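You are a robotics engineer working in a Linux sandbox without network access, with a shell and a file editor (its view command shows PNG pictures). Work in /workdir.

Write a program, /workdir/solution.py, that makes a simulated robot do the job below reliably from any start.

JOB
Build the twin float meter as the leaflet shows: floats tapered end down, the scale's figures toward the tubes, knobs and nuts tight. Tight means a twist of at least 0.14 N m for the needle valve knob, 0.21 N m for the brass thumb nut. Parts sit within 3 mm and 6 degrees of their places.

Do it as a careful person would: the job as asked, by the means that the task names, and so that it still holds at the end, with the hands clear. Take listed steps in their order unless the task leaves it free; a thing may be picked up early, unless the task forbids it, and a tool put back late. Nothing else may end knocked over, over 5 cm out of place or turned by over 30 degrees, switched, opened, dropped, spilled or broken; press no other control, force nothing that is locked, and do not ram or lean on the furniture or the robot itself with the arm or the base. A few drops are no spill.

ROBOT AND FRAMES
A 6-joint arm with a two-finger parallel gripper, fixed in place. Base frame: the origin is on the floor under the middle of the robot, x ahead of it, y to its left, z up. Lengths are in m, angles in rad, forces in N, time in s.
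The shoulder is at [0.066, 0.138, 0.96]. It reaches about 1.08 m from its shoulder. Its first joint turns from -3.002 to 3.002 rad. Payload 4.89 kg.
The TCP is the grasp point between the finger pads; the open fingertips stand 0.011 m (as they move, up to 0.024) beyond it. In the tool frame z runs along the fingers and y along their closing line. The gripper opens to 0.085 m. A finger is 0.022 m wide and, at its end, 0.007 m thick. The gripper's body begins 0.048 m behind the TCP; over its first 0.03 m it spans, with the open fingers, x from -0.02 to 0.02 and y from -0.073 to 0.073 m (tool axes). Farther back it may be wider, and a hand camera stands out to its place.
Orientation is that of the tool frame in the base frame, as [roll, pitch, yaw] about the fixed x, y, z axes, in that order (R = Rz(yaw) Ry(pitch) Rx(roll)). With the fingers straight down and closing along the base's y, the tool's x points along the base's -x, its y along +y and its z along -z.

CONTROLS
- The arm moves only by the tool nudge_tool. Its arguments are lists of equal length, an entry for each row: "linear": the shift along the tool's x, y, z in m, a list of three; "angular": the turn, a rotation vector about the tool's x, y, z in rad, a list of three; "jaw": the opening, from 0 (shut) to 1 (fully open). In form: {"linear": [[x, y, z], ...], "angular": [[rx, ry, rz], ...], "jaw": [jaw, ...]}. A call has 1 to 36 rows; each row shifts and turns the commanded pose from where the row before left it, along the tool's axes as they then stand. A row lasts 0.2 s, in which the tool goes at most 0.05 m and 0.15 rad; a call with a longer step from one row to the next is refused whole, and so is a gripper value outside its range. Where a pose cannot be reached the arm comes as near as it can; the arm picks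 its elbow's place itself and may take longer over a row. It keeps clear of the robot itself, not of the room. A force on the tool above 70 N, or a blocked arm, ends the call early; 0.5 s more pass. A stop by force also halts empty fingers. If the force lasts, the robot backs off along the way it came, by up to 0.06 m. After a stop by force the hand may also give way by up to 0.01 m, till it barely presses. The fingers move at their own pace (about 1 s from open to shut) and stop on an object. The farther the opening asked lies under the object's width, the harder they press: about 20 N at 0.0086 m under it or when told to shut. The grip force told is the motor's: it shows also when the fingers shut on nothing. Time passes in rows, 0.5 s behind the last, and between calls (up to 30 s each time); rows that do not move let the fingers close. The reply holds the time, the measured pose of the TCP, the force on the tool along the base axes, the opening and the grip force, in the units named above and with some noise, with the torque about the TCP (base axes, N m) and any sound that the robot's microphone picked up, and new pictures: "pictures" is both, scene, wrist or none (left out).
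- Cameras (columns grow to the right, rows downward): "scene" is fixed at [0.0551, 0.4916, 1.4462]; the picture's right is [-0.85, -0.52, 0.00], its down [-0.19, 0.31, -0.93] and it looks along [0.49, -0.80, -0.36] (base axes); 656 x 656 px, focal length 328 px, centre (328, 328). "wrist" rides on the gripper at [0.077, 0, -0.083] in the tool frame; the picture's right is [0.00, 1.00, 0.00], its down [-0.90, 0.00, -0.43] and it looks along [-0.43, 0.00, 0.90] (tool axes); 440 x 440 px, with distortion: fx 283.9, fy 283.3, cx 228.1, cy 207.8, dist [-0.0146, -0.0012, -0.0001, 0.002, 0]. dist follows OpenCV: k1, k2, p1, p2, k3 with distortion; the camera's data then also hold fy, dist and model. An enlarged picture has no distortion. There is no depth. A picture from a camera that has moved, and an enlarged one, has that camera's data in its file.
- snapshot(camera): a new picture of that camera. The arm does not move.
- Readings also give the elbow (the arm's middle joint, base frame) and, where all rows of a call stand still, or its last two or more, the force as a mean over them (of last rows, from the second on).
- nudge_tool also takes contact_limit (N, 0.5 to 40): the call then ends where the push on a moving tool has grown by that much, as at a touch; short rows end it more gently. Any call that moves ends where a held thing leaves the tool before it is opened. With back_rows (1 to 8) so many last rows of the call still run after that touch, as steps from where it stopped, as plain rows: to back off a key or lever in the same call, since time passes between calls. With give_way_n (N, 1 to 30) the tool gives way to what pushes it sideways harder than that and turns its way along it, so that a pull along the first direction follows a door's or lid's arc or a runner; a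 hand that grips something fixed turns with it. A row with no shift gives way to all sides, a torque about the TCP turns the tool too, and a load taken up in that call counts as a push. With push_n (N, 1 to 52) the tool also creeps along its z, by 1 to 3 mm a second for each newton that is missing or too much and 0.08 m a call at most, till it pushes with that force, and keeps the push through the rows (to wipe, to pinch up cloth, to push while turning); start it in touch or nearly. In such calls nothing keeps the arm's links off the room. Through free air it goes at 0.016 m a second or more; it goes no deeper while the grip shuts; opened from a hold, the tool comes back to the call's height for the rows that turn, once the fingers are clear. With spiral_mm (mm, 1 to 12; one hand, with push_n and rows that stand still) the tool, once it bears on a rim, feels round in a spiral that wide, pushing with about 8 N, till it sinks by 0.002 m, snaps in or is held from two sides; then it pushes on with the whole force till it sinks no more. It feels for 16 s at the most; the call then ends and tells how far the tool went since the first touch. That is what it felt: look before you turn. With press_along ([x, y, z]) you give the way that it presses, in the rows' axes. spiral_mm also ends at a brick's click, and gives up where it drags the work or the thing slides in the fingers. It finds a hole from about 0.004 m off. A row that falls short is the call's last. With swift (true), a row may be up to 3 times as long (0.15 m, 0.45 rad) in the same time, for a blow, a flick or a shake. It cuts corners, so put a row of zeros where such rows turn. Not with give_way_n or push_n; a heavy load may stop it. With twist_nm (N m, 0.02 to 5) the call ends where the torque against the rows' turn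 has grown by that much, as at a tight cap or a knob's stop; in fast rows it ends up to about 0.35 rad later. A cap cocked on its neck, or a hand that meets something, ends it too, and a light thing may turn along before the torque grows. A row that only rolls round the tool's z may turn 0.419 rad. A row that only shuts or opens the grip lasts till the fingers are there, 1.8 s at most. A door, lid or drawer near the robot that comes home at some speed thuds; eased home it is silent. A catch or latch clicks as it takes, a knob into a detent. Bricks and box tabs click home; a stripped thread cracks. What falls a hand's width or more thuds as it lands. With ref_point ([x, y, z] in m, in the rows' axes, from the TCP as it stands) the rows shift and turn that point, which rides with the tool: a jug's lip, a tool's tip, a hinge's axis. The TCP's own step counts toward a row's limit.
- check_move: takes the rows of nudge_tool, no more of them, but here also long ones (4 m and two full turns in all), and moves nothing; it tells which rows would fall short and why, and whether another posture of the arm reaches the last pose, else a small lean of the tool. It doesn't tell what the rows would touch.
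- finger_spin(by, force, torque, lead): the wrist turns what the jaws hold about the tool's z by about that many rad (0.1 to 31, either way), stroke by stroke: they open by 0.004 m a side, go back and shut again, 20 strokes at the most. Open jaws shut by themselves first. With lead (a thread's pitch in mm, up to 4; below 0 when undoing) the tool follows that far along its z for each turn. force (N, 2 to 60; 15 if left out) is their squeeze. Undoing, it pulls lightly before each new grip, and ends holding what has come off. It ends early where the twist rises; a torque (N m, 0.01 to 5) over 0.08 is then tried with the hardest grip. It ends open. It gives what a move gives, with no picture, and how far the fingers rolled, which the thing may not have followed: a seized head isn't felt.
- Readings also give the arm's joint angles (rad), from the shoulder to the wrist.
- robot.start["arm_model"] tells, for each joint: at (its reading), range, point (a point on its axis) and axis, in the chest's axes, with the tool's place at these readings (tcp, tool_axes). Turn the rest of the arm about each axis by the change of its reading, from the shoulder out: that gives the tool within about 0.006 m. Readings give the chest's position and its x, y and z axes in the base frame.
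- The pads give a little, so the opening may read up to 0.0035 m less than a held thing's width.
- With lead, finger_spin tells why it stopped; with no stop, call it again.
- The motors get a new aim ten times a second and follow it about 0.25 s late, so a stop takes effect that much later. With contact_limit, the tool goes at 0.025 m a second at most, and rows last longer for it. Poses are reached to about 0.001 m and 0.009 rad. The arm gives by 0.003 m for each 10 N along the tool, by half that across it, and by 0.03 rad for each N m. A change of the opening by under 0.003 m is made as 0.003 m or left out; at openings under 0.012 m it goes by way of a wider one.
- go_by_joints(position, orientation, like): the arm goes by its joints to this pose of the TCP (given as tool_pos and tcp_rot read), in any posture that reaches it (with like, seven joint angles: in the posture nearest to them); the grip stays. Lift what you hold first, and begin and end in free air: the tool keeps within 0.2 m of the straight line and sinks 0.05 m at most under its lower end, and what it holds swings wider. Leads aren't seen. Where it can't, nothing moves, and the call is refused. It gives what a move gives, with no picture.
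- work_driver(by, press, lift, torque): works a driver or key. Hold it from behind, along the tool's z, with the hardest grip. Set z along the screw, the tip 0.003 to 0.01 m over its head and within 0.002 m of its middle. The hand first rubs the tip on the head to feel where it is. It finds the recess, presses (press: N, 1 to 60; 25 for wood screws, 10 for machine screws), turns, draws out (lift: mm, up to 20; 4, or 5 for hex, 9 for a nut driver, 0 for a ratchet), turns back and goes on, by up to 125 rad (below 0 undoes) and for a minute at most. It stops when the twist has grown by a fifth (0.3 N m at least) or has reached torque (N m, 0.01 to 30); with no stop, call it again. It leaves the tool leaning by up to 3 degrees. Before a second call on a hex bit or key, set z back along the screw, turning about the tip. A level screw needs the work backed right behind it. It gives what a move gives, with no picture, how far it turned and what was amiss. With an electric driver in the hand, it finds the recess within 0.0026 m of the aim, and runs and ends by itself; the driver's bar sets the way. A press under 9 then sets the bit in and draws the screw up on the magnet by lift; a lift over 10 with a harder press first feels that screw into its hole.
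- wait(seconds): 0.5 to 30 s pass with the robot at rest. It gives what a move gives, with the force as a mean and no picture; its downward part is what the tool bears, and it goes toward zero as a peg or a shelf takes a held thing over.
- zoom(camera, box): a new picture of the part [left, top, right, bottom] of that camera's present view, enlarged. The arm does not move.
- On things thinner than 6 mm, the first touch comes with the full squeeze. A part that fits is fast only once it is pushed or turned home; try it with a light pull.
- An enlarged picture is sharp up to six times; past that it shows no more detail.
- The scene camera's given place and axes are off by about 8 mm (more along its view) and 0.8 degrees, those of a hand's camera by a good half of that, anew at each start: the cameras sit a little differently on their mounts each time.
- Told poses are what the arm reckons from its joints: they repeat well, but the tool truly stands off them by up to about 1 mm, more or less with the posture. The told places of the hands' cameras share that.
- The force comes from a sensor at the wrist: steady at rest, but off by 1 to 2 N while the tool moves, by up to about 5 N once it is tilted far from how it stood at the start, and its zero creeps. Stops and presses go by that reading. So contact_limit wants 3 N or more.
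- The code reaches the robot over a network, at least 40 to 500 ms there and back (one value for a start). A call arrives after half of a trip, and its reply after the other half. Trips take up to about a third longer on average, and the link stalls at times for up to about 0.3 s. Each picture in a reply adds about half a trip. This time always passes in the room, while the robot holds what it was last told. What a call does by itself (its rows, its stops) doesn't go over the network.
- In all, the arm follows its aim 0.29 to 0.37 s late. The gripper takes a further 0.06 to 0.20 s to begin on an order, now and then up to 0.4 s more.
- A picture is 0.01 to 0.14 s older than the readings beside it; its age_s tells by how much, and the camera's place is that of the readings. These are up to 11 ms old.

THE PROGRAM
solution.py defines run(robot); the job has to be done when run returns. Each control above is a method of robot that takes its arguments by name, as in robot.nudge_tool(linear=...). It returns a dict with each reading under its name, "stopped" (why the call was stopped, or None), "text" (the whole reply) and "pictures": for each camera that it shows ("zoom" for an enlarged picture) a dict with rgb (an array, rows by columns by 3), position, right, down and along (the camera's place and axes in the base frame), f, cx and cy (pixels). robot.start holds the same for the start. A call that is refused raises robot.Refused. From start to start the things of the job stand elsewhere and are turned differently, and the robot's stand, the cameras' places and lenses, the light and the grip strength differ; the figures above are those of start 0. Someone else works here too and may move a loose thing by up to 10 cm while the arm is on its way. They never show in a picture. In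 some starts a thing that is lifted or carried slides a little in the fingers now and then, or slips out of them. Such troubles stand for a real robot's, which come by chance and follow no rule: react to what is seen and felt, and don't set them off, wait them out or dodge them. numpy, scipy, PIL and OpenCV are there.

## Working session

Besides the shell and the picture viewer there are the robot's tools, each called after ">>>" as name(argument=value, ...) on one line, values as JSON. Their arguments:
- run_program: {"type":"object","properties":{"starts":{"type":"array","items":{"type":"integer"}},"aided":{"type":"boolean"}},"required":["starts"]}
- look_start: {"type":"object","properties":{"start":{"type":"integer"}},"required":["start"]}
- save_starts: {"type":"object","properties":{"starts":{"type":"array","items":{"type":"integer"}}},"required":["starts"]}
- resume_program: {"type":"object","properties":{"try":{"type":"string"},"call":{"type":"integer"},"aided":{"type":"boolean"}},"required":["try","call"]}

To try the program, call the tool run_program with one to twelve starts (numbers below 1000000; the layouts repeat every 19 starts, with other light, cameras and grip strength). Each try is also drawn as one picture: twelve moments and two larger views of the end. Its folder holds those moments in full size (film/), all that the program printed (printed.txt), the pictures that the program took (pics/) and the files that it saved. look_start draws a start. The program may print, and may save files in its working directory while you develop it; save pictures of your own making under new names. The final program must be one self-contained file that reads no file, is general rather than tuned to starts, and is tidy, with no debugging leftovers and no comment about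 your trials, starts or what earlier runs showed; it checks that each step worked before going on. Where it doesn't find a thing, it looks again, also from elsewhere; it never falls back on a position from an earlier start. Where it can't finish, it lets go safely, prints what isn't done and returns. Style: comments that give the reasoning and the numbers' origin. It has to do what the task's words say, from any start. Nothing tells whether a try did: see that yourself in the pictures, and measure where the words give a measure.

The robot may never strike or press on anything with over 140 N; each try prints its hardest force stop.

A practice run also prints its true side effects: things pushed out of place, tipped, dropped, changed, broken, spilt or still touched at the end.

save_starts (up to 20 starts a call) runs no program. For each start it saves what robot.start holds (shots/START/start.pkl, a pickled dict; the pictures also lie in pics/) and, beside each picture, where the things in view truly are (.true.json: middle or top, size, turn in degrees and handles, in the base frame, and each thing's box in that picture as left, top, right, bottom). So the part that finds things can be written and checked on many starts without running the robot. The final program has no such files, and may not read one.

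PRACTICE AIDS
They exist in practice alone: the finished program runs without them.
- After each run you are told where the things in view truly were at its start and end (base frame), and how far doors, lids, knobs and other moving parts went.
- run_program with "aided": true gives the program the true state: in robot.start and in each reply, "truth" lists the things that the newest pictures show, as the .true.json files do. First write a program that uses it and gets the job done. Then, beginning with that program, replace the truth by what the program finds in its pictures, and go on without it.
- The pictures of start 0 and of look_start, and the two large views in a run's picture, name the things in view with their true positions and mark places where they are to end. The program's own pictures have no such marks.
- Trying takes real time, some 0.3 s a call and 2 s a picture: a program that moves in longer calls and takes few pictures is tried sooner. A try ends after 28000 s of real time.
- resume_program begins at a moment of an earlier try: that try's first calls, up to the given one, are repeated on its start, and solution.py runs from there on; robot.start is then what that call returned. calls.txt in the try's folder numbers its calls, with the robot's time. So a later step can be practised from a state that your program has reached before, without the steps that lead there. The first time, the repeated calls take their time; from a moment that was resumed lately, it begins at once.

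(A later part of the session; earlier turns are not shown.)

```bash
cd /workdir; cat dev/x_dbg.py dev/x_short.py dev/build.py; grep -n "=====" runs/013_start0/log.txt; sed -n '/===== scale/,$p' runs/013_start0/log.txt | cut -c1-200
```

```text
import pickle, traceback, time
SPY=[None]
def say(*a):
    with open('log.txt','a') as f: print(f'{SPY[0].clock:6.0f} {SPY[0].n:4d}' if SPY[0] else '',*a,file=f)
def mm(v): return np.round(np.asarray(v)/MM,1).tolist()
def heard(arm): return [l for l in arm.reply['text'].split('\n') if 'heard' in l]
def show(f,bench): return f"{f.kind.name} q{f.quality:.2f} c{f.cover:.2f} s{f.spill:.2f} e{f.support:.2f} n{f.points} at {np.round(bench.local(f.middle)/MM).tolist()} tilt {np.degrees(angle(f.pose.axis,EZ)):.0f}"
def _pk(x): return ('pose',x.p,x.R) if isinstance(x,Pose) else x
def keep(tag,world,views=(),**k):
    d=dict(tag=tag,n=SPY[0].n,tool=_pk(world.arm.pose),gap=world.arm.gap,held=world.held and world.held.name,in_hand=_pk(world.in_hand),
      things=[(t.name,'tube' if t.shape is TUBE_TRAY else '',_pk(t.pose),getattr(t,'on_base',None) is not None) for t in [world.base]+world.things+world.parts if t.pose is not None],
      views=[(v.number,_pk(v.told),v.f,v.centre,_pk(v.tool),v.gap) for v in views],mount=views and (_pk(views[0].mount.error),views[0].mount.gain),**{a:_pk(b) for a,b in k.items()})
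    with open('events.pkl','ab') as f: pickle.dump(d,f)
class Spy:
    def __init__(s,robot):
        s.r=robot;s.start=robot.start;s.Refused=robot.Refused;s.T={};s.upd(robot.start);s.n=0;s.clock=0;SPY[0]=s
    def upd(s,r):
        for t in r.get('truth',[]) or []:
            for k in list(s.T):
                if k[0]==t['name'] and (np.linalg.norm(np.subtract(k[1],t['centre']))<0.02 or not any(w in k[0] for w in('knob','nut'))): del s.T[k]
            s.T[(t['name'],tuple(t['centre']))]=t
        s.last=r.get('truth') or []
    def __getattr__(s,n):
        def call(**k):
            r=getattr(s.r,n)(**k);s.n+=1;s.clock=r.get('clock') or s.clock
            if 'truth' in r: s.upd(r)
            h=[l for l in r['text'].split('\n') if 'heard' in l]
            if h: say('HEARD',h)
            if r.get('stopped') and 'contact_limit' not in k and 'twist_nm' not in k: say('STOPPED',r['stopped'])
            return r
        return call
_zoom=Eyes.zoom
def zoom(self,target,span):
    v=_zoom(self,target,span);v.number=SPY[0].n;v.tool=self.arm.pose;v.gap=self.arm.gap;return v
Eyes.zoom=zoom
_sort=Finder.sort_out
def sort_out(self,views):
    keep('survey',self.world,views=views,bench=self.bench,outline=self.outline);_sort(self,views)
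Finder.sort_out=sort_out
def report(job):
    T=list(SPY[0].T.values())
    for p in [job.world.base]+job.world.things+job.world.parts:
        if p.pose is None: say('MISSING',p.name);continue
        c=[t for t in T if p.name in t['name']]
        if c:
            t=min(c,key=lambda t:np.linalg.norm(t['centre']-p.middle));e=(p.middle-t['centre'])[:2 if not isinstance(p,Part) else 3]
            tl=np.degrees(angle(p.pose.axis,EZ))
            say('found',p.name,mm(e),round(tl),t['tilt'],'WRONG' if np.linalg.norm(e)>0.003 or abs(tl-t['tilt'])>9 else '')
def finale(job):
    w=job.world;say('DONE',job.done,'cpu',round(time.process_time()))
    if w.base.pose is not None and w.held is None:
        try:
            for az in (0.5,-0.5): v=job.finder.eyes.look(w.base.pose([0,0,0.1]),0.25,job.finder.front+az,0.9,0.4);keep('final',w,views=[v])
        except Trouble as e: say(e)
        for t in SPY[0].last: say('end',t['name'],mm(w.base.pose.local(t['centre'])),t['foot_top_z'],t['tilt'])
_run=run
def run(robot):
    try: _run(robot)
    except Exception: say(traceback.format_exc());print(traceback.format_exc()[-600:])
Screwing.run=lambda self: None
Job.mount0=Job.mount
for _s in STEPS:
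    if _s.kind in THREADS: _s.end=_s.release
# build.py final | build.py [extras]
import sys,glob,re
src=''.join(open(p).read() for p in sorted(glob.glob('/workdir/dev/p[0-9][0-9]_*.py')))
if sys.argv[1:]==['final']:
    src=''.join(l for l in src.splitlines(True) if not l.rstrip().endswith('#D')).replace('  #FULL','')
else: src+=''.join('\n\n'+open(e).read() for e in ['/workdir/dev/x_dbg.py']+sys.argv[1:])
open('/workdir/solution.py','w').write(src)
compile(src,'solution.py','exec');print(len(src.splitlines()),'lines')
52:   224  106 ===== needle valve knob
64:   258  125 ===== needle valve knob
76:   287  142 ===== wide tube bush
87:   320  160 ===== narrow tube bush
98:   356  178 ===== wide sight tube
109:   388  194 ===== narrow sight tube
120:   424  212 ===== wide float
131:   457  229 ===== narrow float
141:   490  246 ===== wide float stop
152:   523  264 ===== narrow float stop
163:   557  282 ===== scale plate
178:   596  303 ===== splash guard
232:   713  377 ===== head block
243:   748  395 ===== brass thumb nut
261:   835  457 ===== brass thumb nut
   557  282 ===== scale plate
   557  282 plan seat 0.43 grip [-0.0, -1.6, 98.9] 10 slant 10
   566  286 hover scale plate q1.51 c0.86 s0.00 e0.65 n75 at [240.0, 86.0, 56.0] tilt 1 [0.1, 0.4, -0.0]
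   572  289 shut 80.0 19.5 [ 0.2 -1.2  0.7]
   574  291 inhand 0.65 86 [0.58, 0.52, 0.58, 0.38, 0.36] True [0.2, -0.0, 0.1] [-0.2  0.3 -0.1] gap 80.0
   579  293 inhand 0.65 60 [0.58, 0.64, 0.46, 0.42, 0.4] True [-0.8, 0.2, -0.1] [-0.  -0.3  0.1] gap 80.0
   579  294 base [0.4, -0.9, -0.0] -0.05 0.76 122
   584  296   lower True -0.2 [-0.2 -0.6  0.2] [ 0.06 -0.01 -0.02] [0.3, -0.1, -0.1]
   584  296 feel [0.0, 0.0, 0.0] above -0.2 off [0.5, -0.3, -0.2]
   586  297 slot end True [39.6, 0.5, 9.9] [ 1.8 -0.1  0.4]
   588  298 righted False [ 0.3 -1.3 -0.3] [ 0.15  0.03 -0.02] [0.1, -0.1, 10.0]
   591  299   lower False 2.5 [ 0.3 -0.8  1. ] [0.08 0.08 0.  ] [0.0, 0.0, 0.0]
   592  300   lower False 2.5 [ 0.4 -0.8  0.7] [0.05 0.09 0.02] [0.0, 0.0, 0.0]
   592  300 slot above -0.5
   596  303 check scale plate q0.72 c0.17 s0.06 e0.62 n45 at [0.0, 34.0, 75.0] tilt 0 [-0.0, -0.0, -0.7]
   596  303 ===== splash guard
   596  303 plan seat 0.99 grip [0.0, 1.0, 95.9] 10 slant 10
   606  306 hover splash guard q1.41 c0.89 s0.00 e0.52 n74 at [240.0, 29.0, 56.0] tilt 0 [-0.0, 1.6, -0.0]
   612  309 shut 80.0 19.6 [-0.4 -0.4  3.6]
   614  311 inhand 0.64 85 [0.5, 0.32, 0.68, 0.43, 0.57] True [-0.2, -0.7, -0.1] [-0.1  0.3  0.2] gap 80.0
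   624  314 inhand 0.37 79 [0.51, 0.47, 0.51, 0.46, 0.5] False [5.5, 2.1, -0.2] [-0.4  4.1 -0.2] gap 80.0
   628  316 inhand 0.39 79 [0.66, 0.71, 0.43, 0.43, 0.45] False [-9.1, -0.9, -0.4] [ 0.  -7.5 -0.1] gap 80.0
   632  318 inhand 0.7 82 [0.5, 0.53, 0.5, 0.25, 0.36] True [1.3, -0.5, -0.1] [ 0.   0.7 -0.1] gap 80.0
   632  319 base [0.0, 0.1, 0.0] 0.01 0.93 78
   635  321   lower False 6.8 [-0.1  0.2  1.1] [-0.03  0.02 -0.01] [0.0, 0.0, 0.0]
   637  322   lower False 6.7 [0.  0.2 1.3] [-0.06  0.03 -0.01] [0.0, 0.0, 0.0]
   637  322 feel [0.0, 0.0, 0.0] above 6.7 off [0.5, -0.3, 6.7]
   641  325   lower False 6.9 [ 0.2 -0.3  0.3] [0.04 0.02 0.  ] [0.0, 0.0, 0.0]
   642  326   lower False 6.9 [ 0.2 -0.3  0.5] [0.02 0.02 0.01] [0.0, 0.0, 0.0]
   642  326 feel [0.3, -0.3, 0.0] above 6.9 off [0.3, -1.1, 6.9]
   646  329   lower False 6.9 [-0.1 -0.5  0.8] [ 0.04 -0.02  0.02] [0.0, 0.0, 0.0]
   647  330   lower False 6.8 [ 0.4 -0.1  1. ] [-0.01  0.07  0.  ] [0.0, 0.0, 0.0]
   647  330 feel [-0.3, 0.3, -0.0] above 6.8 off [-0.6, 0.9, 6.8]
   652  333   lower False 6.7 [0.1 0.2 0.9] [-0.04  0.02  0.01] [0.0, 0.0, 0.0]
   653  334   lower False 6.6 [ 0.  -0.1  0.9] [-0.05  0.04  0.01] [0.0, 0.0, 0.0]
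   653  334 feel [0.0, 0.0, 0.0] above 6.6 off [-0.2, -0.1, 6.6]
   657  337   lower False 7.2 [0.  0.  0.5] [ 0.01 -0.02  0.01] [0.0, 0.0, 0.0]
   658  338   lower False 7.2 [0.1 0.  0.6] [ 0.01 -0.02  0.02] [0.0, 0.0, 0.0]
   658  338 feel [0.6, -0.6, 0.0] above 7.2 off [1.1, -0.6, 7.3]
   662  341   lower False 6.9 [0.2 0.2 1. ] [-0.03  0.05  0.  ] [0.0, 0.0, 0.0]
   664  342   lower False 6.9 [ 0.5 -0.1  1.3] [-0.01  0.08  0.01] [0.0, 0.0, 0.0]
   664  342 feel [-0.6, 0.6, -0.0] above 6.9 off [-0.7, 0.7, 6.9]
   668  345   lower False 6.6 [-0.2 -0.7  0.7] [0.09 0.   0.02] [0.0, 0.0, 0.0]
   669  346   lower False 6.6 [-0.1 -0.7  1.2] [0.03 0.05 0.02] [0.0, 0.0, 0.0]
   669  346 feel [0.1, -0.1, 0.0] above 6.6 off [0.4, -0.8, 6.5]
   673  349   lower False 7.0 [ 0.5 -0.1  0.7] [0.01 0.06 0.02] [0.0, 0.0, 0.0]
   674  350   lower False 7.0 [0.5 0.1 1.1] [-0.05  0.07  0.  ] [0.0, 0.0, 0.0]
   674  350 feel [-0.1, 0.1, -0.0] above 7.0 off [0.1, 0.4, 7.0]
   678  353   lower False 6.6 [ 0.  -0.4  0.9] [0.03 0.03 0.01] [0.0, 0.0, 0.0]
   680  354   lower False 6.6 [ 0.4 -0.2  1.1] [0.   0.07 0.  ] [0.0, 0.0, 0.0]
   680  354 feel [1.0, -1.0, 0.0] above 6.6 off [0.1, -0.9, 6.6]
   684  357   lower False 6.8 [-0.2 -0.5  0.9] [0.06 0.   0.01] [0.0, 0.0, 0.0]
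   685  358   lower False 6.8 [ 0.2 -0.3  1. ] [0.03 0.04 0.01] [0.0, 0.0, 0.0]
   685  358 feel [-1.0, 1.0, -0.0] above 6.8 off [-1.1, 1.3, 6.8]
   689  361   lower False 7.0 [ 0.4 -0.5  1.1] [0.09 0.07 0.01] [0.0, 0.0, 0.0]
   690  362   lower False 7.0 [ 0.3 -0.6  1.4] [0.07 0.06 0.02] [0.0, 0.0, 0.0]
   690  362 feel [0.5, -0.5, 0.0] above 7.0 off [1.1, -0.4, 7.0]
   694  365   lower False 6.8 [ 0.2 -0.1  0.9] [-0.02  0.01  0.  ] [0.0, 0.0, 0.0]
   696  366   lower False 6.8 [0.2 0.1 1.1] [-0.04  0.03  0.  ] [0.0, 0.0, 0.0]
   696  366 feel [-0.5, 0.5, -0.0] above 6.8 off [-1.1, 0.1, 6.8]
   700  369   lower False 6.4 [-0.1 -0.3  0. ] [ 0.01 -0.04  0.  ] [0.0, 0.0, 0.0]
   702  370   lower True -0.1 [ 0.2 -0.4  0. ] [0.05 0.05 0.01] [0.0, -0.1, -0.1]
   702  370 feel [1.3, -1.3, 0.0] above -0.1 off [1.9, -1.4, -0.1]
   704  371 slot end True [39.5, 2.5, 9.9] [ 0.7  0.9 -0.2]
   706  372 righted False [-0.3 -0.1 -0.2] [-0.03 -0.06  0.03] [0.4, 2.2, 9.8]
   709  373   lower False 3.9 [ 0.2 -0.5  1.3] [ 0.02 -0.03  0.25] [0.0, 0.0, 0.0]
   710  374   lower False 3.9 [ 0.  -0.1  0.9] [ 0.   -0.03  0.25] [0.0, 0.0, 0.0]
   710  374 slot above 0.9
   713  377 check splash guard q1.55 c0.89 s0.00 e0.66 n72 at [-0.0, -18.0, 75.0] tilt 0 [0.0, -0.0, -0.6]
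   713  377 ===== head block
   713  377 plan seat 0.45 grip [0.0, 0.0, 30.3] 0 slant 0
   721  381 hover head block q1.85 c0.92 s0.00 e0.94 n105 at [257.0, -76.0, 12.0] tilt 0 [0.1, -0.1, -0.0]
   728  384 shut 34.0 19.8 [-0.2 -0.1  0.4]
   730  386 inhand 0.88 57 [0.89, 0.89, 0.89, 0.89, 0.2] True [-0.1, -0.3, 0.0] [-0.  -0.  -0.2] gap 34.0
   736  388 inhand 0.95 57 [0.96, 0.96, 0.96, 0.96, 0.22] True [0.4, -0.2, 0.0] [-0.  -0.1 -0.1] gap 34.0
   736  389 base [-0.2, 0.5, 0.0] -0.02 0.89 47
   743  391   lower False 3.1 [-0.4 -0.2  0.5] [ 0.03 -0.04  0.01] [0.0, 0.0, 0.0]
   744  392   lower False 3.1 [-0.6 -0.2  0.7] [ 0.04 -0.07  0.  ] [0.0, 0.0, 0.0]
   744  392 feel [0.0, 0.0, 0.0] above 0.1 off [-0.3, 0.4, 0.1]
   748  395 check head block q1.17 c0.88 s0.04 e0.33 n92 at [0.0, 8.0, 161.0] tilt 0 [-0.1, 0.0, 0.8]
   748  395 ===== brass thumb nut
   748  395 plan seat 0.61 grip [-4.0, 0.0, 31.3] 0 slant 1
   755  399 hover brass thumb nut q0.05 c0.00 s0.00 e0.05 n139 at [141.0, 57.0, 12.0] tilt 1 [-1.9, -2.4, -0.0]
   755  399 TROUBLE it isn't where it was seen []
   767  405 inspect 2 ['brass thumb nut q0.37 c0.00 s0.00 e0.37 n31 at [78.0, 59.0, 11.0] tilt 167']
   795  435 guesses brass thumb nut 10 [(np.float64(1.46), [0.182, -0.024, 0.012])]
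   804  439 inspect 2 ['brass thumb nut q1.55 c0.76 s0.04 e0.84 n274 at [183.0, -23.0, 12.0] tilt 0']
   804  439 plan seat 0.22 grip [0.0, 0.0, 31.3] 0 slant 0
   811  442 hover brass thumb nut q1.64 c0.91 s0.05 e0.78 n135 at [183.0, -24.0, 12.0] tilt 0 [-0.1, 0.2, 0.0]
   817  445 shut 28.1 19.9 [-0.5 -0.8  0.8]
   819  447 inhand 0.91 100 [0.92, 0.92, 0.92, 0.92, 0.92] True [0.3, -0.2, -0.0] [-0.  -0.1 -0. ] gap 28.1
   824  449 inhand 0.88 100 [0.87, 0.88, 0.88, 0.88, 0.87] True [0.0, -0.3, -0.0] [-0. -0. -0.] gap 28.1
   824  450 base [0.2, -0.5, 0.0] 0.01 0.92 77
   828  452   lower False 2.9 [ 0.1 -0.3  0.3] [ 0.01  0.04 -0.01] [0.0, 0.0, 0.0]
   829  453   lower False 2.9 [ 0.1 -0.6  0.1] [ 0.02  0.01 -0.01] [0.0, 0.0, 0.0]
   829  453 feel [0.0, 0.0, 0.0] above -0.1 off [0.0, -0.2, -0.1]
   832  454 start thread [-0.4 -0.5  0.2] [0.05 0.01 0.01]
   835  457 check brass thumb nut q1.55 c0.87 s0.00 e0.68 n136 at [-54.0, 8.0, 183.0] tilt 0 [-0.2, 0.0, -0.8]
   835  457 ===== brass thumb nut
   835  457 plan seat 0.96 grip [0.0, 0.0, 32.8] 0 slant 7
   841  459 hover brass thumb nut q1.63 c0.91 s0.05 e0.77 n139 at [353.0, -88.0, 12.0] tilt 7 [0.3, -0.1, 0.0]
   847  462 shut 28.1 19.7 [ 0.4 -0.1  0.4]
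   849  464 inhand 0.9 102 [0.89, 0.89, 0.89, 0.89, 0.89] True [0.2, -0.6, -0.0] [-0.1 -0.1  0. ] gap 28.1
   854  466 inhand 0.86 100 [0.89, 0.89, 0.89, 0.34, 0.89] True [-0.2, 0.2, -0.1] [-0.  -0.1  0. ] gap 28.1
   854  467 base [-0.4, 0.3, 0.0] -0.04 0.85 110
   858  469   lower False 2.8 [-0.2  0.1  0.7] [-0.04 -0.03 -0.01] [0.0, 0.0, 0.0]
   860  470   lower False 2.8 [-0.3 -0.2  0.6] [-0.02 -0.05 -0.01] [0.0, 0.0, 0.0]
   860  470 feel [0.0, 0.0, 0.0] above -0.2 off [0.0, -0.0, -0.2]
   862  471 start thread [ 0.2 -0.6  0.6] [ 0.08  0.07 -0.02]
   866  474 check brass thumb nut q1.58 c0.83 s0.01 e0.76 n136 at [54.0, 8.0, 183.0] tilt 0 [-0.1, 0.1, -0.8]
   870  475 DONE 15 cpu 106
   884  480 end wide tube bush [-22.6, 8.5, 41.0] [0.772, 0.79] 0
   884  480 end wide sight tube [-22.6, 8.5, 90.0] [0.78, 0.88] 0
   884  480 end wide float [-22.6, 8.5, 51.0] [0.78, 0.803] 0
   884  480 end wide float stop [-22.6, 8.5, 142.0] [0.872, 0.892] 0
   884  480 end narrow tube bush [22.0, 7.6, 41.0] [0.772, 0.79] 0
   884  480 end narrow sight tube [21.3, 8.3, 90.0] [0.78, 0.88] 0
   884  480 end narrow float [21.3, 8.3, 51.0] [0.78, 0.803] 0
   884  480 end narrow float stop [22.0, 7.6, 142.0] [0.872, 0.892] 0
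   884  480 end scale plate [0.2, 33.8, 76.0] [0.764, 0.868] 0
   884  480 end splash guard [-0.0, -18.5, 76.0] [0.764, 0.868] 0
   884  480 end head block [-0.7, 7.7, 160.0] [0.892, 0.908] 0
   884  480 end needle valve knob [33.8, -45.5, 62.0] [0.787, 0.817] 0
   884  480 end brass thumb nut [-54.4, 7.9, 183.0] [0.915, 0.93] 0
   884  480 end needle valve knob [-34.1, -45.2, 62.0] [0.787, 0.817] 0
   884  480 end brass thumb nut [53.1, 7.5, 183.0] [0.915, 0.93] 0
   884  480 end tube parts tray [-257.6, -54.3, 8.0] [0.74, 0.756] 0
```

```bash
cd /workdir; sed -n '/===== needle/,$p' runs/013_start3/log.txt | grep -v "  lower" | grep -v " base \[" | grep -v " end " | cut -c1-190
```

```text
   223  106 ===== needle valve knob
   223  106 plan seat 1.46 grip [10.8, 0.0, 41.7] 30 slant 25
   231  109 hover needle valve knob q1.21 c0.57 s0.00 e0.64 n150 at [181.0, 96.0, 9.0] tilt 55 [-0.2, -0.3, 0.0]
   237  112 shut 25.6 29.0 [-1.2 -0.9  1.9]
   239  114 inhand 0.7 120 [0.73, 0.73, 0.69, 0.3, 0.41] True [-0.1, -0.5, -0.1] [-0.2  0.3  0.3] gap 25.6
   245  116 inhand 0.33 119 [0.76, 0.76, 0.76, 0.41, 0.39] False [1.1, -0.0, 3.4] [ 0.1 -0.4 -0.1] gap 25.6
   248  118 inhand 0.76 114 [0.77, 0.73, 0.76, 0.31, 0.32] True [0.2, 0.4, 0.0] [ 0.1  0.  -0.1] gap 25.6
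   253  122 feel [0.0, 0.0, 0.0] above 0.5 off [-0.3, 0.4, 0.5]
   256  123 start thread [-1.4 -0.8 -0.1] [-0.03  0.03 -0.04]
   260  126 check needle valve knob q1.41 c0.72 s0.00 e0.69 n128 at [-34.0, -45.0, 62.0] tilt 0 [-0.2, -0.1, 0.2]
   260  126 ===== needle valve knob
   260  126 plan seat 0.07 grip [0.0, 0.0, 44.6] 0 slant 0
   266  128 hover needle valve knob q1.62 c0.88 s0.00 e0.74 n112 at [346.0, 14.0, 19.0] tilt 0 [-0.2, 0.2, 0.0]
   272  131 shut 25.6 28.5 [-0.2 -0.2  0.4]
   274  133 inhand 0.86 74 [0.88, 0.88, 0.57, 0.88, 0.57] True [0.4, -0.2, 0.0] [-0. -0.  0.] gap 25.6
   281  135 inhand 0.71 76 [0.83, 0.83, 0.56, 0.3, 0.41] False [1.2, -0.3, 0.7] [ 0.   0.9 -0. ] gap 25.6
   286  139 feel [0.0, 0.0, 0.0] above 0.9 off [-0.2, 0.4, 0.9]
   288  140 start thread [-0.6 -0.3  0.4] [ 0.   -0.07  0.03]
   292  143 check needle valve knob q1.53 c0.93 s0.00 e0.60 n112 at [34.0, -45.0, 62.0] tilt 0 [0.1, 0.2, 0.3]
   292  143 ===== wide tube bush
   292  143 plan seat 2.61 grip [-0.5, 0.0, 35.3] 10 slant 10
   303  147 hover wide tube bush q1.87 c0.97 s0.00 e0.90 n195 at [-138.0, -2.0, 13.0] tilt 0 [0.5, -0.2, 0.0]
   309  150 shut 32.8 28.9 [-0.1 -0.4  1.7]
   311  152 inhand 0.82 174 [0.82, 0.82, 0.82, 0.38, 0.4] True [-0.0, -0.5, 0.0] [ 0.1 -0.1  0. ] gap 32.8
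   318  154 inhand 0.76 174 [0.78, 0.78, 0.78, 0.35, 0.41] True [-0.4, -0.1, -0.1] [ 0.1 -0.   0. ] gap 32.8
   324  158 feel [0.0, 0.0, 0.0] above 0.1 off [0.6, 0.1, 0.1]
   328  161 check wide tube bush q1.55 c0.95 s0.01 e0.60 n143 at [-22.0, 8.0, 41.0] tilt 0 [0.5, 0.1, -0.4]
   328  161 ===== narrow tube bush
   328  161 plan seat 2.69 grip [0.6, 0.0, 35.8] 10 slant 10
   338  165 hover narrow tube bush q1.86 c0.97 s0.00 e0.89 n179 at [-212.0, -112.0, 13.0] tilt 0 [-0.1, -0.5, -0.0]
   344  168 shut 26.6 28.9 [-0.4  0.2  0.2]
   346  170 inhand 0.8 142 [0.8, 0.8, 0.79, 0.35, 0.45] True [-0.1, -0.5, -0.0] [-0.   0.1  0. ] gap 26.6
   352  172 inhand 0.74 136 [0.74, 0.74, 0.74, 0.35, 0.47] True [0.1, 0.2, 0.0] [-0.1 -0.   0. ] gap 26.3
   358  176 feel [0.0, 0.0, 0.0] above 0.2 off [-0.7, 0.4, 0.2]
   362  179 check narrow tube bush q1.38 c0.87 s0.00 e0.51 n125 at [22.0, 8.0, 41.0] tilt 0 [-0.4, -0.0, -0.1]
   362  179 ===== wide sight tube
   362  179 plan seat 0.2 grip [0.0, 0.0, 104.5] 0 slant 0
   368  181 hover wide sight tube q1.31 c0.96 s0.00 e0.36 n243 at [-178.0, 70.0, 50.0] tilt 0 [-0.1, -0.1, -0.0]
   374  184 shut 25.2 28.7 [-0.3 -0.1  0.8]
   376  186 inhand 0.55 205 [0.55, 0.18, 0.22, 0.18, 0.11] True [0.2, -0.1, -0.0] [-0.2 -0.1 -0. ] gap 25.2
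   384  188 inhand 0.57 118 [0.57, 0.28, 0.26, 0.19, 0.13] True [-0.2, 0.3, -0.0] [ 0. -0.  0.] gap 25.2
   390  192 feel [0.0, 0.0, 0.0] above 0.2 off [0.4, -0.8, 0.2]
   394  195 check wide sight tube q1.09 c0.85 s0.09 e0.33 n142 at [-22.0, 8.0, 91.0] tilt 0 [0.1, -0.2, 0.8]
   394  195 ===== narrow sight tube
   394  195 plan seat 0.17 grip [0.0, 0.0, 104.8] 0 slant 0
   405  199 hover narrow sight tube q1.18 c0.77 s0.00 e0.42 n223 at [-203.0, 10.0, 54.0] tilt 0 [-0.1, -0.1, -0.0]
   411  202 shut 19.4 28.9 [-0.5 -0.1  0.9]
   413  204 inhand 0.51 200 [0.52, 0.16, 0.17, 0.19, 0.1] True [-0.5, -1.0, -0.1] [ 0.1  0.  -0. ] gap 19.4
   421  206 inhand 0.57 198 [0.57, 0.21, 0.2, 0.16, 0.13] True [0.0, 0.3, -0.0] [ 0.2 -0.2 -0. ] gap 19.4
   427  210 feel [0.0, 0.0, 0.0] above 0.3 off [0.3, 0.3, 0.3]
   431  213 check narrow sight tube q1.01 c0.96 s0.35 e0.39 n223 at [22.0, 8.0, 89.0] tilt 0 [-0.0, 0.0, -1.0]
   431  213 ===== wide float
   431  213 plan seat 0.42 grip [0.0, 0.0, 37.6] 0 slant 0
   440  217 hover wide float q1.02 c0.42 s0.00 e0.60 n122 at [-236.0, -22.0, 16.0] tilt 0 [-0.5, -0.1, -0.0]
   446  220 shut 17.6 29.0 [-0.2 -0.3  0.9]
   448  222 inhand 0.73 75 [0.68, 0.68, 0.68, 0.56, 0.68] True [0.1, -0.5, 0.0] [0. 0. 0.] gap 17.6
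   454  224 inhand 0.69 74 [0.7, 0.7, 0.69, 0.7, 0.67] True [0.2, 0.1, 0.0] [ 0.   0.1 -0. ] gap 17.6
   459  227 feel [0.0, 0.0, 0.0] above -2.6 off [0.8, -0.2, -2.6]
   461  228 HEARD ['heard: thud']
   463  230 check wide float q1.25 c0.78 s0.00 e0.47 n117 at [-22.0, 8.0, 51.0] tilt 0 [0.1, -0.0, -0.5]
   463  230 ===== narrow float
   463  230 plan seat 0.43 grip [0.0, 0.0, 37.7] 0 slant 0
   473  234 hover narrow float q1.00 c0.91 s0.54 e0.63 n113 at [-372.0, 87.0, 11.0] tilt 0 [0.1, -0.3, -0.0]
   479  237 shut 12.2 28.4 [-0.2 -0.3  0.5]
   481  239 inhand 0.73 53 [0.77, 0.77, 0.77, 0.41, 0.77] True [0.2, -0.6, 0.0] [-0.1  0.2  0. ] gap 12.2
   487  241 inhand 0.75 53 [0.81, 0.82, 0.81, 0.51, 0.47] True [0.1, 0.6, -0.0] [-0.   0.2  0. ] gap 12.2
   492  244 feel [0.0, 0.0, 0.0] above -2.8 off [0.8, -0.3, -2.8]
   494  245 HEARD ['heard: thud']
   496  247 check narrow float q1.27 c0.77 s0.03 e0.53 n104 at [22.0, 8.0, 52.0] tilt 0 [0.1, -0.1, 0.4]
   496  247 ===== wide float stop
   496  247 plan seat 0.87 grip [0.0, 0.0, 35.3] 0 slant 0
   510  252 hover wide float stop q1.71 c0.95 s0.00 e0.76 n118 at [-155.0, -173.0, 14.0] tilt 0 [0.0, -0.1, 0.0]
   516  255 shut 28.8 28.4 [-0.5 -0.4  1.5]
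   518  256 STOPPED stopped in row 7: the held thing left the tool; the commanded pose is now the measured one
   518  256 TROUBLE it slipped out of the fingers []
   530  262 inspect 2 ['wide float stop q1.77 c0.95 s0.00 e0.82 n238 at [-155.0, -173.0, 14.0] tilt 0', 'narrow float stop q0.72 c0.97 s0.50 e0.25 n227 at [-155.0, -170.0, 15.0] tilt 13']
   530  262 plan seat 0.87 grip [0.0, 0.0, 35.3] 0 slant 0
   540  265 hover wide float stop q1.72 c0.95 s0.00 e0.77 n118 at [-156.0, -172.0, 14.0] tilt 0 [0.5, 0.3, 0.0]
   546  268 shut 28.8 28.8 [-0.4  0.3  0.5]
   548  270 inhand 0.82 81 [0.82, 0.51, 0.82, 0.54, 0.59] True [-0.0, -0.2, 0.0] [-0.  0.  0.] gap 28.8
   560  273 inhand 0.88 81 [0.86, 0.88, 0.86, 0.45, 0.44] True [-0.3, 0.1, -0.0] [-0.  0.  0.] gap 28.8
   565  277 feel [0.0, 0.0, 0.0] above -0.2 off [-0.0, -0.3, -0.2]
   569  280 check wide float stop q1.65 c0.95 s0.01 e0.71 n115 at [-22.0, 8.0, 143.0] tilt 0 [0.1, -0.0, 0.6]
   569  280 ===== narrow float stop
   569  280 plan seat 4.32 grip [14.9, 0.0, 31.8] 40 slant 22
   579  284 hover narrow float stop q1.73 c0.96 s0.00 e0.77 n123 at [-378.0, 46.0, 11.0] tilt 57 [-0.4, -0.5, 0.0]
   585  287 shut 22.3 29.1 [-0.4 -0.8  2.1]
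   587  289 inhand 0.67 92 [0.75, 0.74, 0.75, 0.35, 0.75] True [0.1, -0.4, -0.0] [-0.2  0.   0.5] gap 22.3
   594  291 inhand 0.95 39 [0.95, 0.93, 0.43, 0.5, 0.4] True [-0.1, 0.3, -0.0] [-0. -0.  0.] gap 22.3
   600  295 feel [0.0, 0.0, 0.0] above 0.5 off [1.4, 0.3, 0.5]
   604  298 check narrow float stop q1.40 c0.89 s0.01 e0.52 n110 at [22.0, 8.0, 142.0] tilt 0 [0.3, -0.3, 0.1]
   604  298 ===== scale plate
   604  298 plan seat 0.4 grip [-0.0, -1.6, 98.9] 10 slant 6
   614  302 hover scale plate q1.40 c0.92 s0.08 e0.56 n76 at [250.0, 60.0, 58.0] tilt 6 [-0.3, -0.3, -0.0]
   621  305 shut 80.3 28.4 [-0.7 -0.1  3.6]
   623  306 STOPPED stopped in row 7: the held thing left the tool; the commanded pose is now the measured one
   623  306 TROUBLE it slipped out of the fingers []
   634  312 inspect 2 ['scale plate q1.37 c0.75 s0.00 e0.62 n130 at [261.0, 57.0, 63.0] tilt 12']
   634  312 plan seat 0.52 grip [-0.0, -5.2, 96.7] 10 slant 15
   640  314 hover scale plate q1.50 c0.84 s0.00 e0.66 n77 at [260.0, 58.0, 63.0] tilt 12 [0.3, -0.1, -0.0]
   646  317 shut 79.9 28.7 [-1.8 -0.4  0.6]
   648  319 inhand 0.67 86 [0.72, 0.44, 0.35, 0.4, 0.37] True [0.1, -0.6, 0.0] [-0.  -0.2  0.1] gap 79.9
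   654  321 inhand 0.65 61 [0.64, 0.6, 0.47, 0.39, 0.51] True [-0.0, 0.1, 0.0] [0.  0.2 0. ] gap 79.9
   659  325 feel [0.0, 0.0, 0.0] above 5.2 off [-0.0, 0.2, 5.2]
   665  329 feel [0.3, -0.3, -0.0] above 5.1 off [-0.5, -0.4, 5.1]
   670  333 feel [-0.3, 0.3, 0.0] above 5.5 off [0.1, -0.1, 5.5]
   676  337 feel [0.0, 0.0, 0.0] above 0.3 off [0.6, 0.2, 0.3]
   681  339 righted False [ 0.8 -1.2  0.8] [-0.04 -0.38 -0.11] [0.7, 0.1, 10.0]
   685  341 slot above -0.4
   689  344 check scale plate q0.54 c0.11 s0.15 e0.59 n52 at [0.0, 34.0, 76.0] tilt 0 [-0.0, -0.0, -0.3]
   689  344 ===== splash guard
   689  344 plan seat 0.97 grip [0.0, 1.0, 95.9] 10 slant 10
   701  347 hover splash guard q1.15 c0.58 s0.00 e0.56 n74 at [252.0, 0.0, 56.0] tilt 0 [-0.2, 0.9, -0.0]
   708  350 shut 79.9 28.5 [-1.2  0.1  3.8]
   710  352 inhand 0.65 84 [0.69, 0.37, 0.67, 0.55, 0.43] True [0.3, -0.4, -0.0] [-0.   0.1 -0.1] gap 79.9
   719  355 inhand 0.34 81 [0.64, 0.45, 0.29, 0.46, 0.53] False [3.7, 1.5, 2.8] [-0.3  0.8 -0.2] gap 79.9
   723  357 inhand 0.52 83 [0.62, 0.5, 0.45, 0.43, 0.48] False [0.2, -2.4, 0.6] [ 0.2  0.6 -0.2] gap 79.9
   727  359 inhand 0.54 85 [0.63, 0.43, 0.61, 0.3, 0.5] True [0.1, -0.4, -0.0] [0.1 0.1 0.1] gap 79.9
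   732  363 feel [0.0, 0.0, 0.0] above 5.7 off [0.3, -1.1, 5.7]
   738  367 feel [0.3, -0.3, -0.0] above 5.3 off [-0.2, 0.1, 5.3]
   743  371 feel [-0.3, 0.3, 0.0] above 5.6 off [-0.1, -0.4, 5.7]
   749  375 feel [0.0, 0.0, 0.0] above 5.5 off [-0.4, 0.7, 5.5]
   754  379 feel [0.6, -0.6, -0.0] above 5.6 off [1.0, -1.6, 5.6]
   760  383 feel [-0.6, 0.6, 0.0] above 5.8 off [-0.4, 0.4, 5.9]
   765  387 feel [0.1, -0.1, -0.0] above 5.6 off [0.1, 0.6, 5.6]
   771  391 feel [-0.1, 0.1, 0.0] above 5.8 off [0.1, 0.1, 5.9]
   776  395 feel [1.0, -0.9, -0.0] above 5.4 off [1.0, -0.7, 5.4]
   782  399 feel [-1.0, 0.9, 0.0] above 5.4 off [-0.9, 0.1, 5.4]
   788  403 feel [0.5, -0.5, -0.0] above 5.7 off [0.5, -0.2, 5.8]
   793  407 feel [-0.5, 0.5, 0.0] above 5.8 off [-0.2, 0.7, 5.9]
   798  411 feel [1.3, -1.3, -0.0] above 5.4 off [1.7, -1.5, 5.4]
   804  415 feel [-1.3, 1.3, 0.0] above 5.6 off [-1.7, 1.5, 5.7]
   809  419 feel [1.6, -1.6, -0.0] above 5.7 off [1.7, -1.1, 5.8]
   815  423 feel [-1.6, 1.6, 0.0] above 5.6 off [-1.4, 1.4, 5.7]
   820  426 inhand 0.55 85 [0.55, 0.45, 0.4, 0.36, 0.48] True [0.2, -0.3, -0.0] [0.2 0.1 0. ] gap 79.9
   825  430 feel [0.0, 0.0, 0.0] above 5.4 off [0.4, -0.7, 5.4]
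   831  434 feel [0.3, -0.3, -0.0] above 5.7 off [-0.4, 0.0, 5.7]
   836  438 feel [-0.3, 0.3, 0.0] above 5.8 off [-0.4, -0.2, 5.9]
   842  442 feel [0.0, 0.0, 0.0] above 5.7 off [0.6, 0.5, 5.8]
   847  446 feel [0.6, -0.6, -0.0] above 5.8 off [0.1, -0.6, 5.9]
   853  450 feel [-0.6, 0.6, 0.0] above 5.5 off [0.2, 1.1, 5.6]
   858  454 feel [0.1, -0.1, -0.0] above 5.5 off [-1.0, -0.2, 5.5]
   864  458 feel [-0.1, 0.1, 0.0] above 5.7 off [0.0, -0.3, 5.8]
   869  462 feel [1.0, -0.9, -0.0] above 5.5 off [1.9, -1.1, 5.6]
   875  466 feel [-1.0, 0.9, 0.0] above 5.6 off [-1.1, 0.8, 5.7]
   880  470 feel [0.5, -0.5, -0.0] above 5.6 off [0.5, 0.2, 5.7]
   886  474 feel [-0.5, 0.5, 0.0] above 5.4 off [-0.7, -0.8, 5.4]
   892  478 feel [1.3, -1.3, -0.0] above 5.8 off [1.3, -1.2, 5.9]
   897  482 feel [-1.3, 1.3, 0.0] above 5.8 off [-1.1, 1.5, 5.9]
   902  486 feel [1.6, -1.6, -0.0] above 5.8 off [1.6, -1.5, 5.9]
   908  490 feel [-1.6, 1.6, 0.0] above 5.4 off [-2.1, 1.7, 5.4]
   913  493 inhand 0.5 82 [0.51, 0.45, 0.48, 0.36, 0.5] True [1.0, -0.5, -0.2] [ 0.2  0.7 -0.1] gap 79.9
   918  497 feel [0.0, 0.0, 0.0] above 5.7 off [-0.1, 0.3, 5.7]
   924  501 feel [0.3, -0.3, -0.0] above 5.9 off [0.3, -0.4, 5.9]
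   929  505 feel [-0.3, 0.3, 0.0] above 5.8 off [0.3, -0.2, 5.8]
   935  509 feel [0.0, 0.0, 0.0] above 5.6 off [-0.3, -0.7, 5.5]
   940  513 feel [0.6, -0.6, -0.0] above 5.9 off [1.2, 0.0, 5.9]
   946  517 feel [-0.6, 0.6, 0.0] above 6.1 off [-0.6, 1.0, 6.1]
   951  521 feel [0.1, -0.1, -0.0] above 5.5 off [-0.3, -0.5, 5.4]
   957  525 feel [-0.1, 0.1, 0.0] above 5.8 off [0.5, 0.2, 5.8]
   962  529 feel [1.0, -0.9, -0.0] above 5.8 off [0.5, -0.7, 5.8]
   968  533 feel [-1.0, 0.9, 0.0] above 5.8 off [-0.2, 0.8, 5.8]
   973  537 feel [0.5, -0.5, -0.0] above 5.8 off [0.7, -0.7, 5.8]
   979  541 feel [-0.5, 0.5, 0.0] above 5.7 off [-0.7, 0.1, 5.6]
   984  545 feel [1.3, -1.3, -0.0] above 5.9 off [1.7, -0.8, 5.9]
   990  549 feel [-1.3, 1.3, 0.0] above 5.7 off [-1.3, 2.0, 5.7]
   995  553 feel [1.6, -1.6, -0.0] above 5.7 off [1.6, -1.7, 5.7]
  1001  557 feel [-1.6, 1.6, 0.0] above 5.6 off [-2.4, 1.3, 5.5]
  1002  558 TROUBLE it doesn't go into its place []
  1009  561 inhand 0.63 86 [0.59, 0.47, 0.68, 0.36, 0.41] True [0.7, 0.1, -0.1] [0.  0.4 0.1] gap 79.9
  1014  564 feel [0.0, 0.0, 0.0] above 6.2 off [1.2, -0.1, 6.3]
  1020  568 feel [0.3, -0.3, 0.0] above 5.5 off [0.0, -0.6, 5.5]
  1025  572 feel [-0.3, 0.3, -0.0] above 5.5 off [-0.1, -0.5, 5.6]
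  1031  576 feel [0.0, 0.0, 0.0] above 5.6 off [0.1, 0.7, 5.7]
  1036  580 feel [0.6, -0.6, 0.0] above 5.6 off [0.2, -0.5, 5.6]
  1042  584 feel [-0.6, 0.6, -0.0] above 5.7 off [-0.8, 0.5, 5.8]
  1047  588 feel [0.1, -0.1, 0.0] above 5.7 off [0.6, -0.0, 5.8]
  1053  592 feel [-0.1, 0.1, -0.0] above 5.4 off [-0.4, -0.0, 5.4]
  1058  596 feel [1.0, -0.9, 0.0] above 5.6 off [1.1, -1.2, 5.7]
  1064  600 feel [-1.0, 0.9, -0.0] above 5.6 off [-0.5, 1.4, 5.7]
  1069  604 feel [0.5, -0.5, 0.0] above 5.5 off [0.3, -1.1, 5.5]
  1075  608 feel [-0.5, 0.5, -0.0] above 5.8 off [-0.7, 0.5, 5.9]
  1080  612 feel [1.3, -1.3, 0.0] above 5.5 off [1.4, -0.8, 5.6]
  1086  616 feel [-1.3, 1.3, -0.0] above 5.4 off [-1.7, 0.8, 5.4]
  1092  620 feel [1.6, -1.6, 0.0] above 5.7 off [1.9, -1.8, 5.8]
  1097  624 feel [-1.6, 1.6, -0.0] above 5.6 off [-1.0, 1.7, 5.7]
  1101  627 inhand 0.63 86 [0.58, 0.49, 0.56, 0.39, 0.44] True [-0.5, 0.2, 0.1] [ 0.  -0.2  0.1] gap 79.9
  1106  630 feel [0.0, 0.0, 0.0] above 5.7 off [-0.1, -0.4, 5.7]
  1111  634 feel [0.3, -0.3, 0.0] above 5.7 off [0.2, -0.5, 5.7]
  1117  638 feel [-0.3, 0.3, -0.0] above 5.6 off [-0.3, 0.8, 5.6]
  1122  642 feel [0.0, 0.0, 0.0] above 5.6 off [0.1, -0.1, 5.6]
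  1128  646 feel [0.6, -0.6, 0.0] above 5.7 off [0.5, -1.1, 5.7]
  1134  650 feel [-0.6, 0.6, -0.0] above 5.6 off [-1.1, 0.9, 5.6]
  1139  654 feel [0.1, -0.1, 0.0] above 5.9 off [0.6, -0.3, 6.0]
  1145  658 feel [-0.1, 0.1, -0.0] above 5.6 off [0.1, -0.2, 5.6]
  1150  662 feel [1.0, -0.9, 0.0] above 5.7 off [0.5, -1.3, 5.7]
  1156  666 feel [-1.0, 0.9, -0.0] above 5.5 off [-0.9, 1.3, 5.5]
  1161  670 feel [0.5, -0.5, 0.0] above 6.1 off [0.7, 0.4, 6.2]
  1167  674 feel [-0.5, 0.5, -0.0] above 5.7 off [-0.4, -0.2, 5.7]
  1172  678 feel [1.3, -1.3, 0.0] above 5.6 off [1.5, -1.1, 5.6]
  1178  682 feel [-1.3, 1.3, -0.0] above 5.6 off [-1.8, 1.3, 5.6]
  1183  686 feel [1.6, -1.6, 0.0] above 5.8 off [1.7, -1.9, 5.8]
  1189  690 feel [-1.6, 1.6, -0.0] above 5.5 off [-0.9, 1.7, 5.5]
  1193  693 inhand 0.59 87 [0.6, 0.49, 0.68, 0.4, 0.43] True [-0.5, -0.0, 0.1] [ 0.  -0.3  0. ] gap 79.9
  1198  696 feel [0.0, 0.0, 0.0] above 5.6 off [0.2, -0.5, 5.6]
  1203  700 feel [0.3, -0.3, 0.0] above 5.6 off [-0.5, 0.3, 5.6]
  1208  704 feel [-0.3, 0.3, -0.0] above 5.5 off [-0.0, -0.4, 5.5]
  1214  708 feel [0.0, 0.0, 0.0] above 5.6 off [-0.8, 0.7, 5.6]
  1220  712 feel [0.6, -0.6, 0.0] above 5.7 off [1.5, -1.3, 5.7]
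  1225  716 feel [-0.6, 0.6, -0.0] above 5.8 off [-0.0, 0.9, 5.9]
  1231  720 feel [0.1, -0.1, 0.0] above 5.9 off [-1.0, 0.4, 5.9]
  1236  724 feel [-0.1, 0.1, -0.0] above 5.6 off [0.8, -0.8, 5.6]
  1242  728 feel [1.0, -0.9, 0.0] above 5.7 off [0.5, 0.2, 5.7]
  1247  732 feel [-1.0, 0.9, -0.0] above 5.8 off [-0.1, 0.1, 5.9]
  1252  736 feel [0.5, -0.5, 0.0] above 5.7 off [0.8, -0.8, 5.7]
  1258  740 feel [-0.5, 0.5, -0.0] above 5.6 off [-1.3, 1.3, 5.6]
  1264  744 feel [1.3, -1.3, 0.0] above 5.7 off [0.9, -1.4, 5.7]
  1269  748 feel [-1.3, 1.3, -0.0] above 5.7 off [0.5, 1.0, 5.8]
  1274  752 feel [1.6, -1.6, 0.0] above 5.6 off [1.0, -1.6, 5.6]
  1279  755 feel [-1.6, 1.6, -0.0] above 0.4 off [-2.2, 1.8, 0.4]
  1285  757 righted False [-0.4  0.2 -0.5] [ 0.02 -0.01  0.01] [4.4, -2.7, 10.0]
  1288  759 slot above 0.4
  1301  766 inspect 2 ['splash guard q1.34 c0.82 s0.00 e0.52 n171 at [255.0, 60.0, 58.0] tilt 4']
  1307  768 inspect 3 ['splash guard q1.50 c0.85 s0.01 e0.66 n189 at [254.0, 57.0, 56.0] tilt 0', 'head block q0.00 c0.00 s0.00 e0.00 n1 at [308.0, -74.0, 12.0] tilt 0']
  1307  768 plan seat 0.98 grip [0.0, 1.0, 95.9] 10 slant 10
  1317  770 hover splash guard q1.38 c0.87 s0.00 e0.51 n74 at [254.0, 57.0, 56.0] tilt 0 [0.5, 0.8, -0.0]
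  1323  773 shut 79.9 28.1 [-1.2  0.1  1.1]
  1325  775 inhand 0.69 82 [0.57, 0.28, 0.71, 0.35, 0.56] True [-0.5, -0.1, 0.0] [-0.  -0.  -0.2] gap 79.9
  1335  778 inhand 0.54 79 [0.59, 0.58, 0.57, 0.41, 0.37] True [0.2, 0.1, 0.1] [-0.1 -0.1  0.2] gap 79.9
  1339  781 feel [0.0, 0.0, 0.0] above 0.6 off [0.1, -0.5, 0.6]
  1344  783 righted False [ 1.2 -1.5  0.2] [-0.17 -0.29 -0.07] [-0.3, 0.5, 11.1]
  1348  785 slot above -0.2
  1352  788 check splash guard q1.48 c0.90 s0.00 e0.58 n72 at [-0.0, -18.0, 75.0] tilt 0 [0.0, -0.0, -0.5]
  1352  788 ===== head block
  1352  788 plan seat 0.48 grip [0.0, 0.0, 30.3] 0 slant 0
  1362  792 hover head block q1.82 c0.91 s0.00 e0.91 n105 at [254.0, -65.0, 12.0] tilt 0 [-0.9, -0.7, -0.0]
  1368  795 shut 33.8 28.7 [-0.9  0.   1. ]
  1370  797 inhand 0.79 57 [0.88, 0.88, 0.88, 0.88, 0.46] True [0.1, -0.3, 0.0] [-0.  -0.2 -0.1] gap 33.8
  1375  799 inhand 0.79 57 [0.79, 0.77, 0.79, 0.79, 0.18] True [0.1, 0.2, 0.0] [-0.  -0.1  0. ] gap 33.8
  1382  803 feel [0.0, 0.0, 0.0] above 12.7 off [0.2, 0.7, 12.7]
  1386  806 check head block q0.91 c0.91 s0.20 e0.20 n91 at [-0.0, 8.0, 164.0] tilt 0 [0.0, 0.1, 4.2]
  1386  806 ===== brass thumb nut
  1386  806 plan seat 0.34 grip [0.0, 0.0, 31.3] 0 slant 1
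  1392  810 hover brass thumb nut q1.69 c0.92 s0.05 e0.83 n136 at [183.0, 14.0, 12.0] tilt 1 [-0.8, -0.7, -0.0]
  1398  813 shut 28.1 28.8 [-0.5  0.3  1.1]
  1401  815 inhand 0.91 99 [0.91, 0.91, 0.91, 0.91, 0.91] True [0.1, -0.1, 0.0] [ 0.   0.2 -0. ] gap 28.1
  1408  817 inhand 0.87 100 [0.91, 0.91, 0.91, 0.38, 0.91] True [-0.4, -0.3, -0.1] [0.  0.1 0. ] gap 28.1
  1414  821 feel [0.0, 0.0, 0.0] above -0.1 off [0.0, -0.1, -0.1]
  1416  822 start thread [-0.7  0.3  0.7] [-0.06 -0.08  0.03]
  1420  825 check brass thumb nut q1.59 c0.86 s0.00 e0.73 n136 at [-54.0, 8.0, 183.0] tilt 0 [-0.2, -0.0, -0.6]
  1420  825 ===== brass thumb nut
  1420  825 plan seat 0.26 grip [0.0, 0.0, 31.3] 0 slant 0
  1425  827 hover brass thumb nut q1.75 c0.93 s0.00 e0.83 n140 at [339.0, -201.0, 8.0] tilt 0 [-0.3, -0.3, 0.0]
  1431  830 shut 28.1 29.0 [-1.1  0.5  0.4]
  1433  832 inhand 0.9 101 [0.91, 0.91, 0.91, 0.88, 0.91] True [0.1, -0.7, 0.0] [-0.  0. -0.] gap 28.1
  1438  834 inhand 0.87 100 [0.88, 0.88, 0.88, 0.88, 0.88] True [0.1, 0.3, 0.0] [-0.   0.1 -0. ] gap 28.1
  1445  838 feel [0.0, 0.0, 0.0] above -0.4 off [0.0, 0.1, -0.4]
  1447  839 start thread [-0.6 -0.1  0.3] [ 0.01 -0.08  0.01]
  1451  842 check brass thumb nut q1.60 c0.83 s0.01 e0.78 n135 at [54.0, 8.0, 183.0] tilt 0 [-0.1, 0.0, -0.4]
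  1454  843 DONE 15 cpu 112
```

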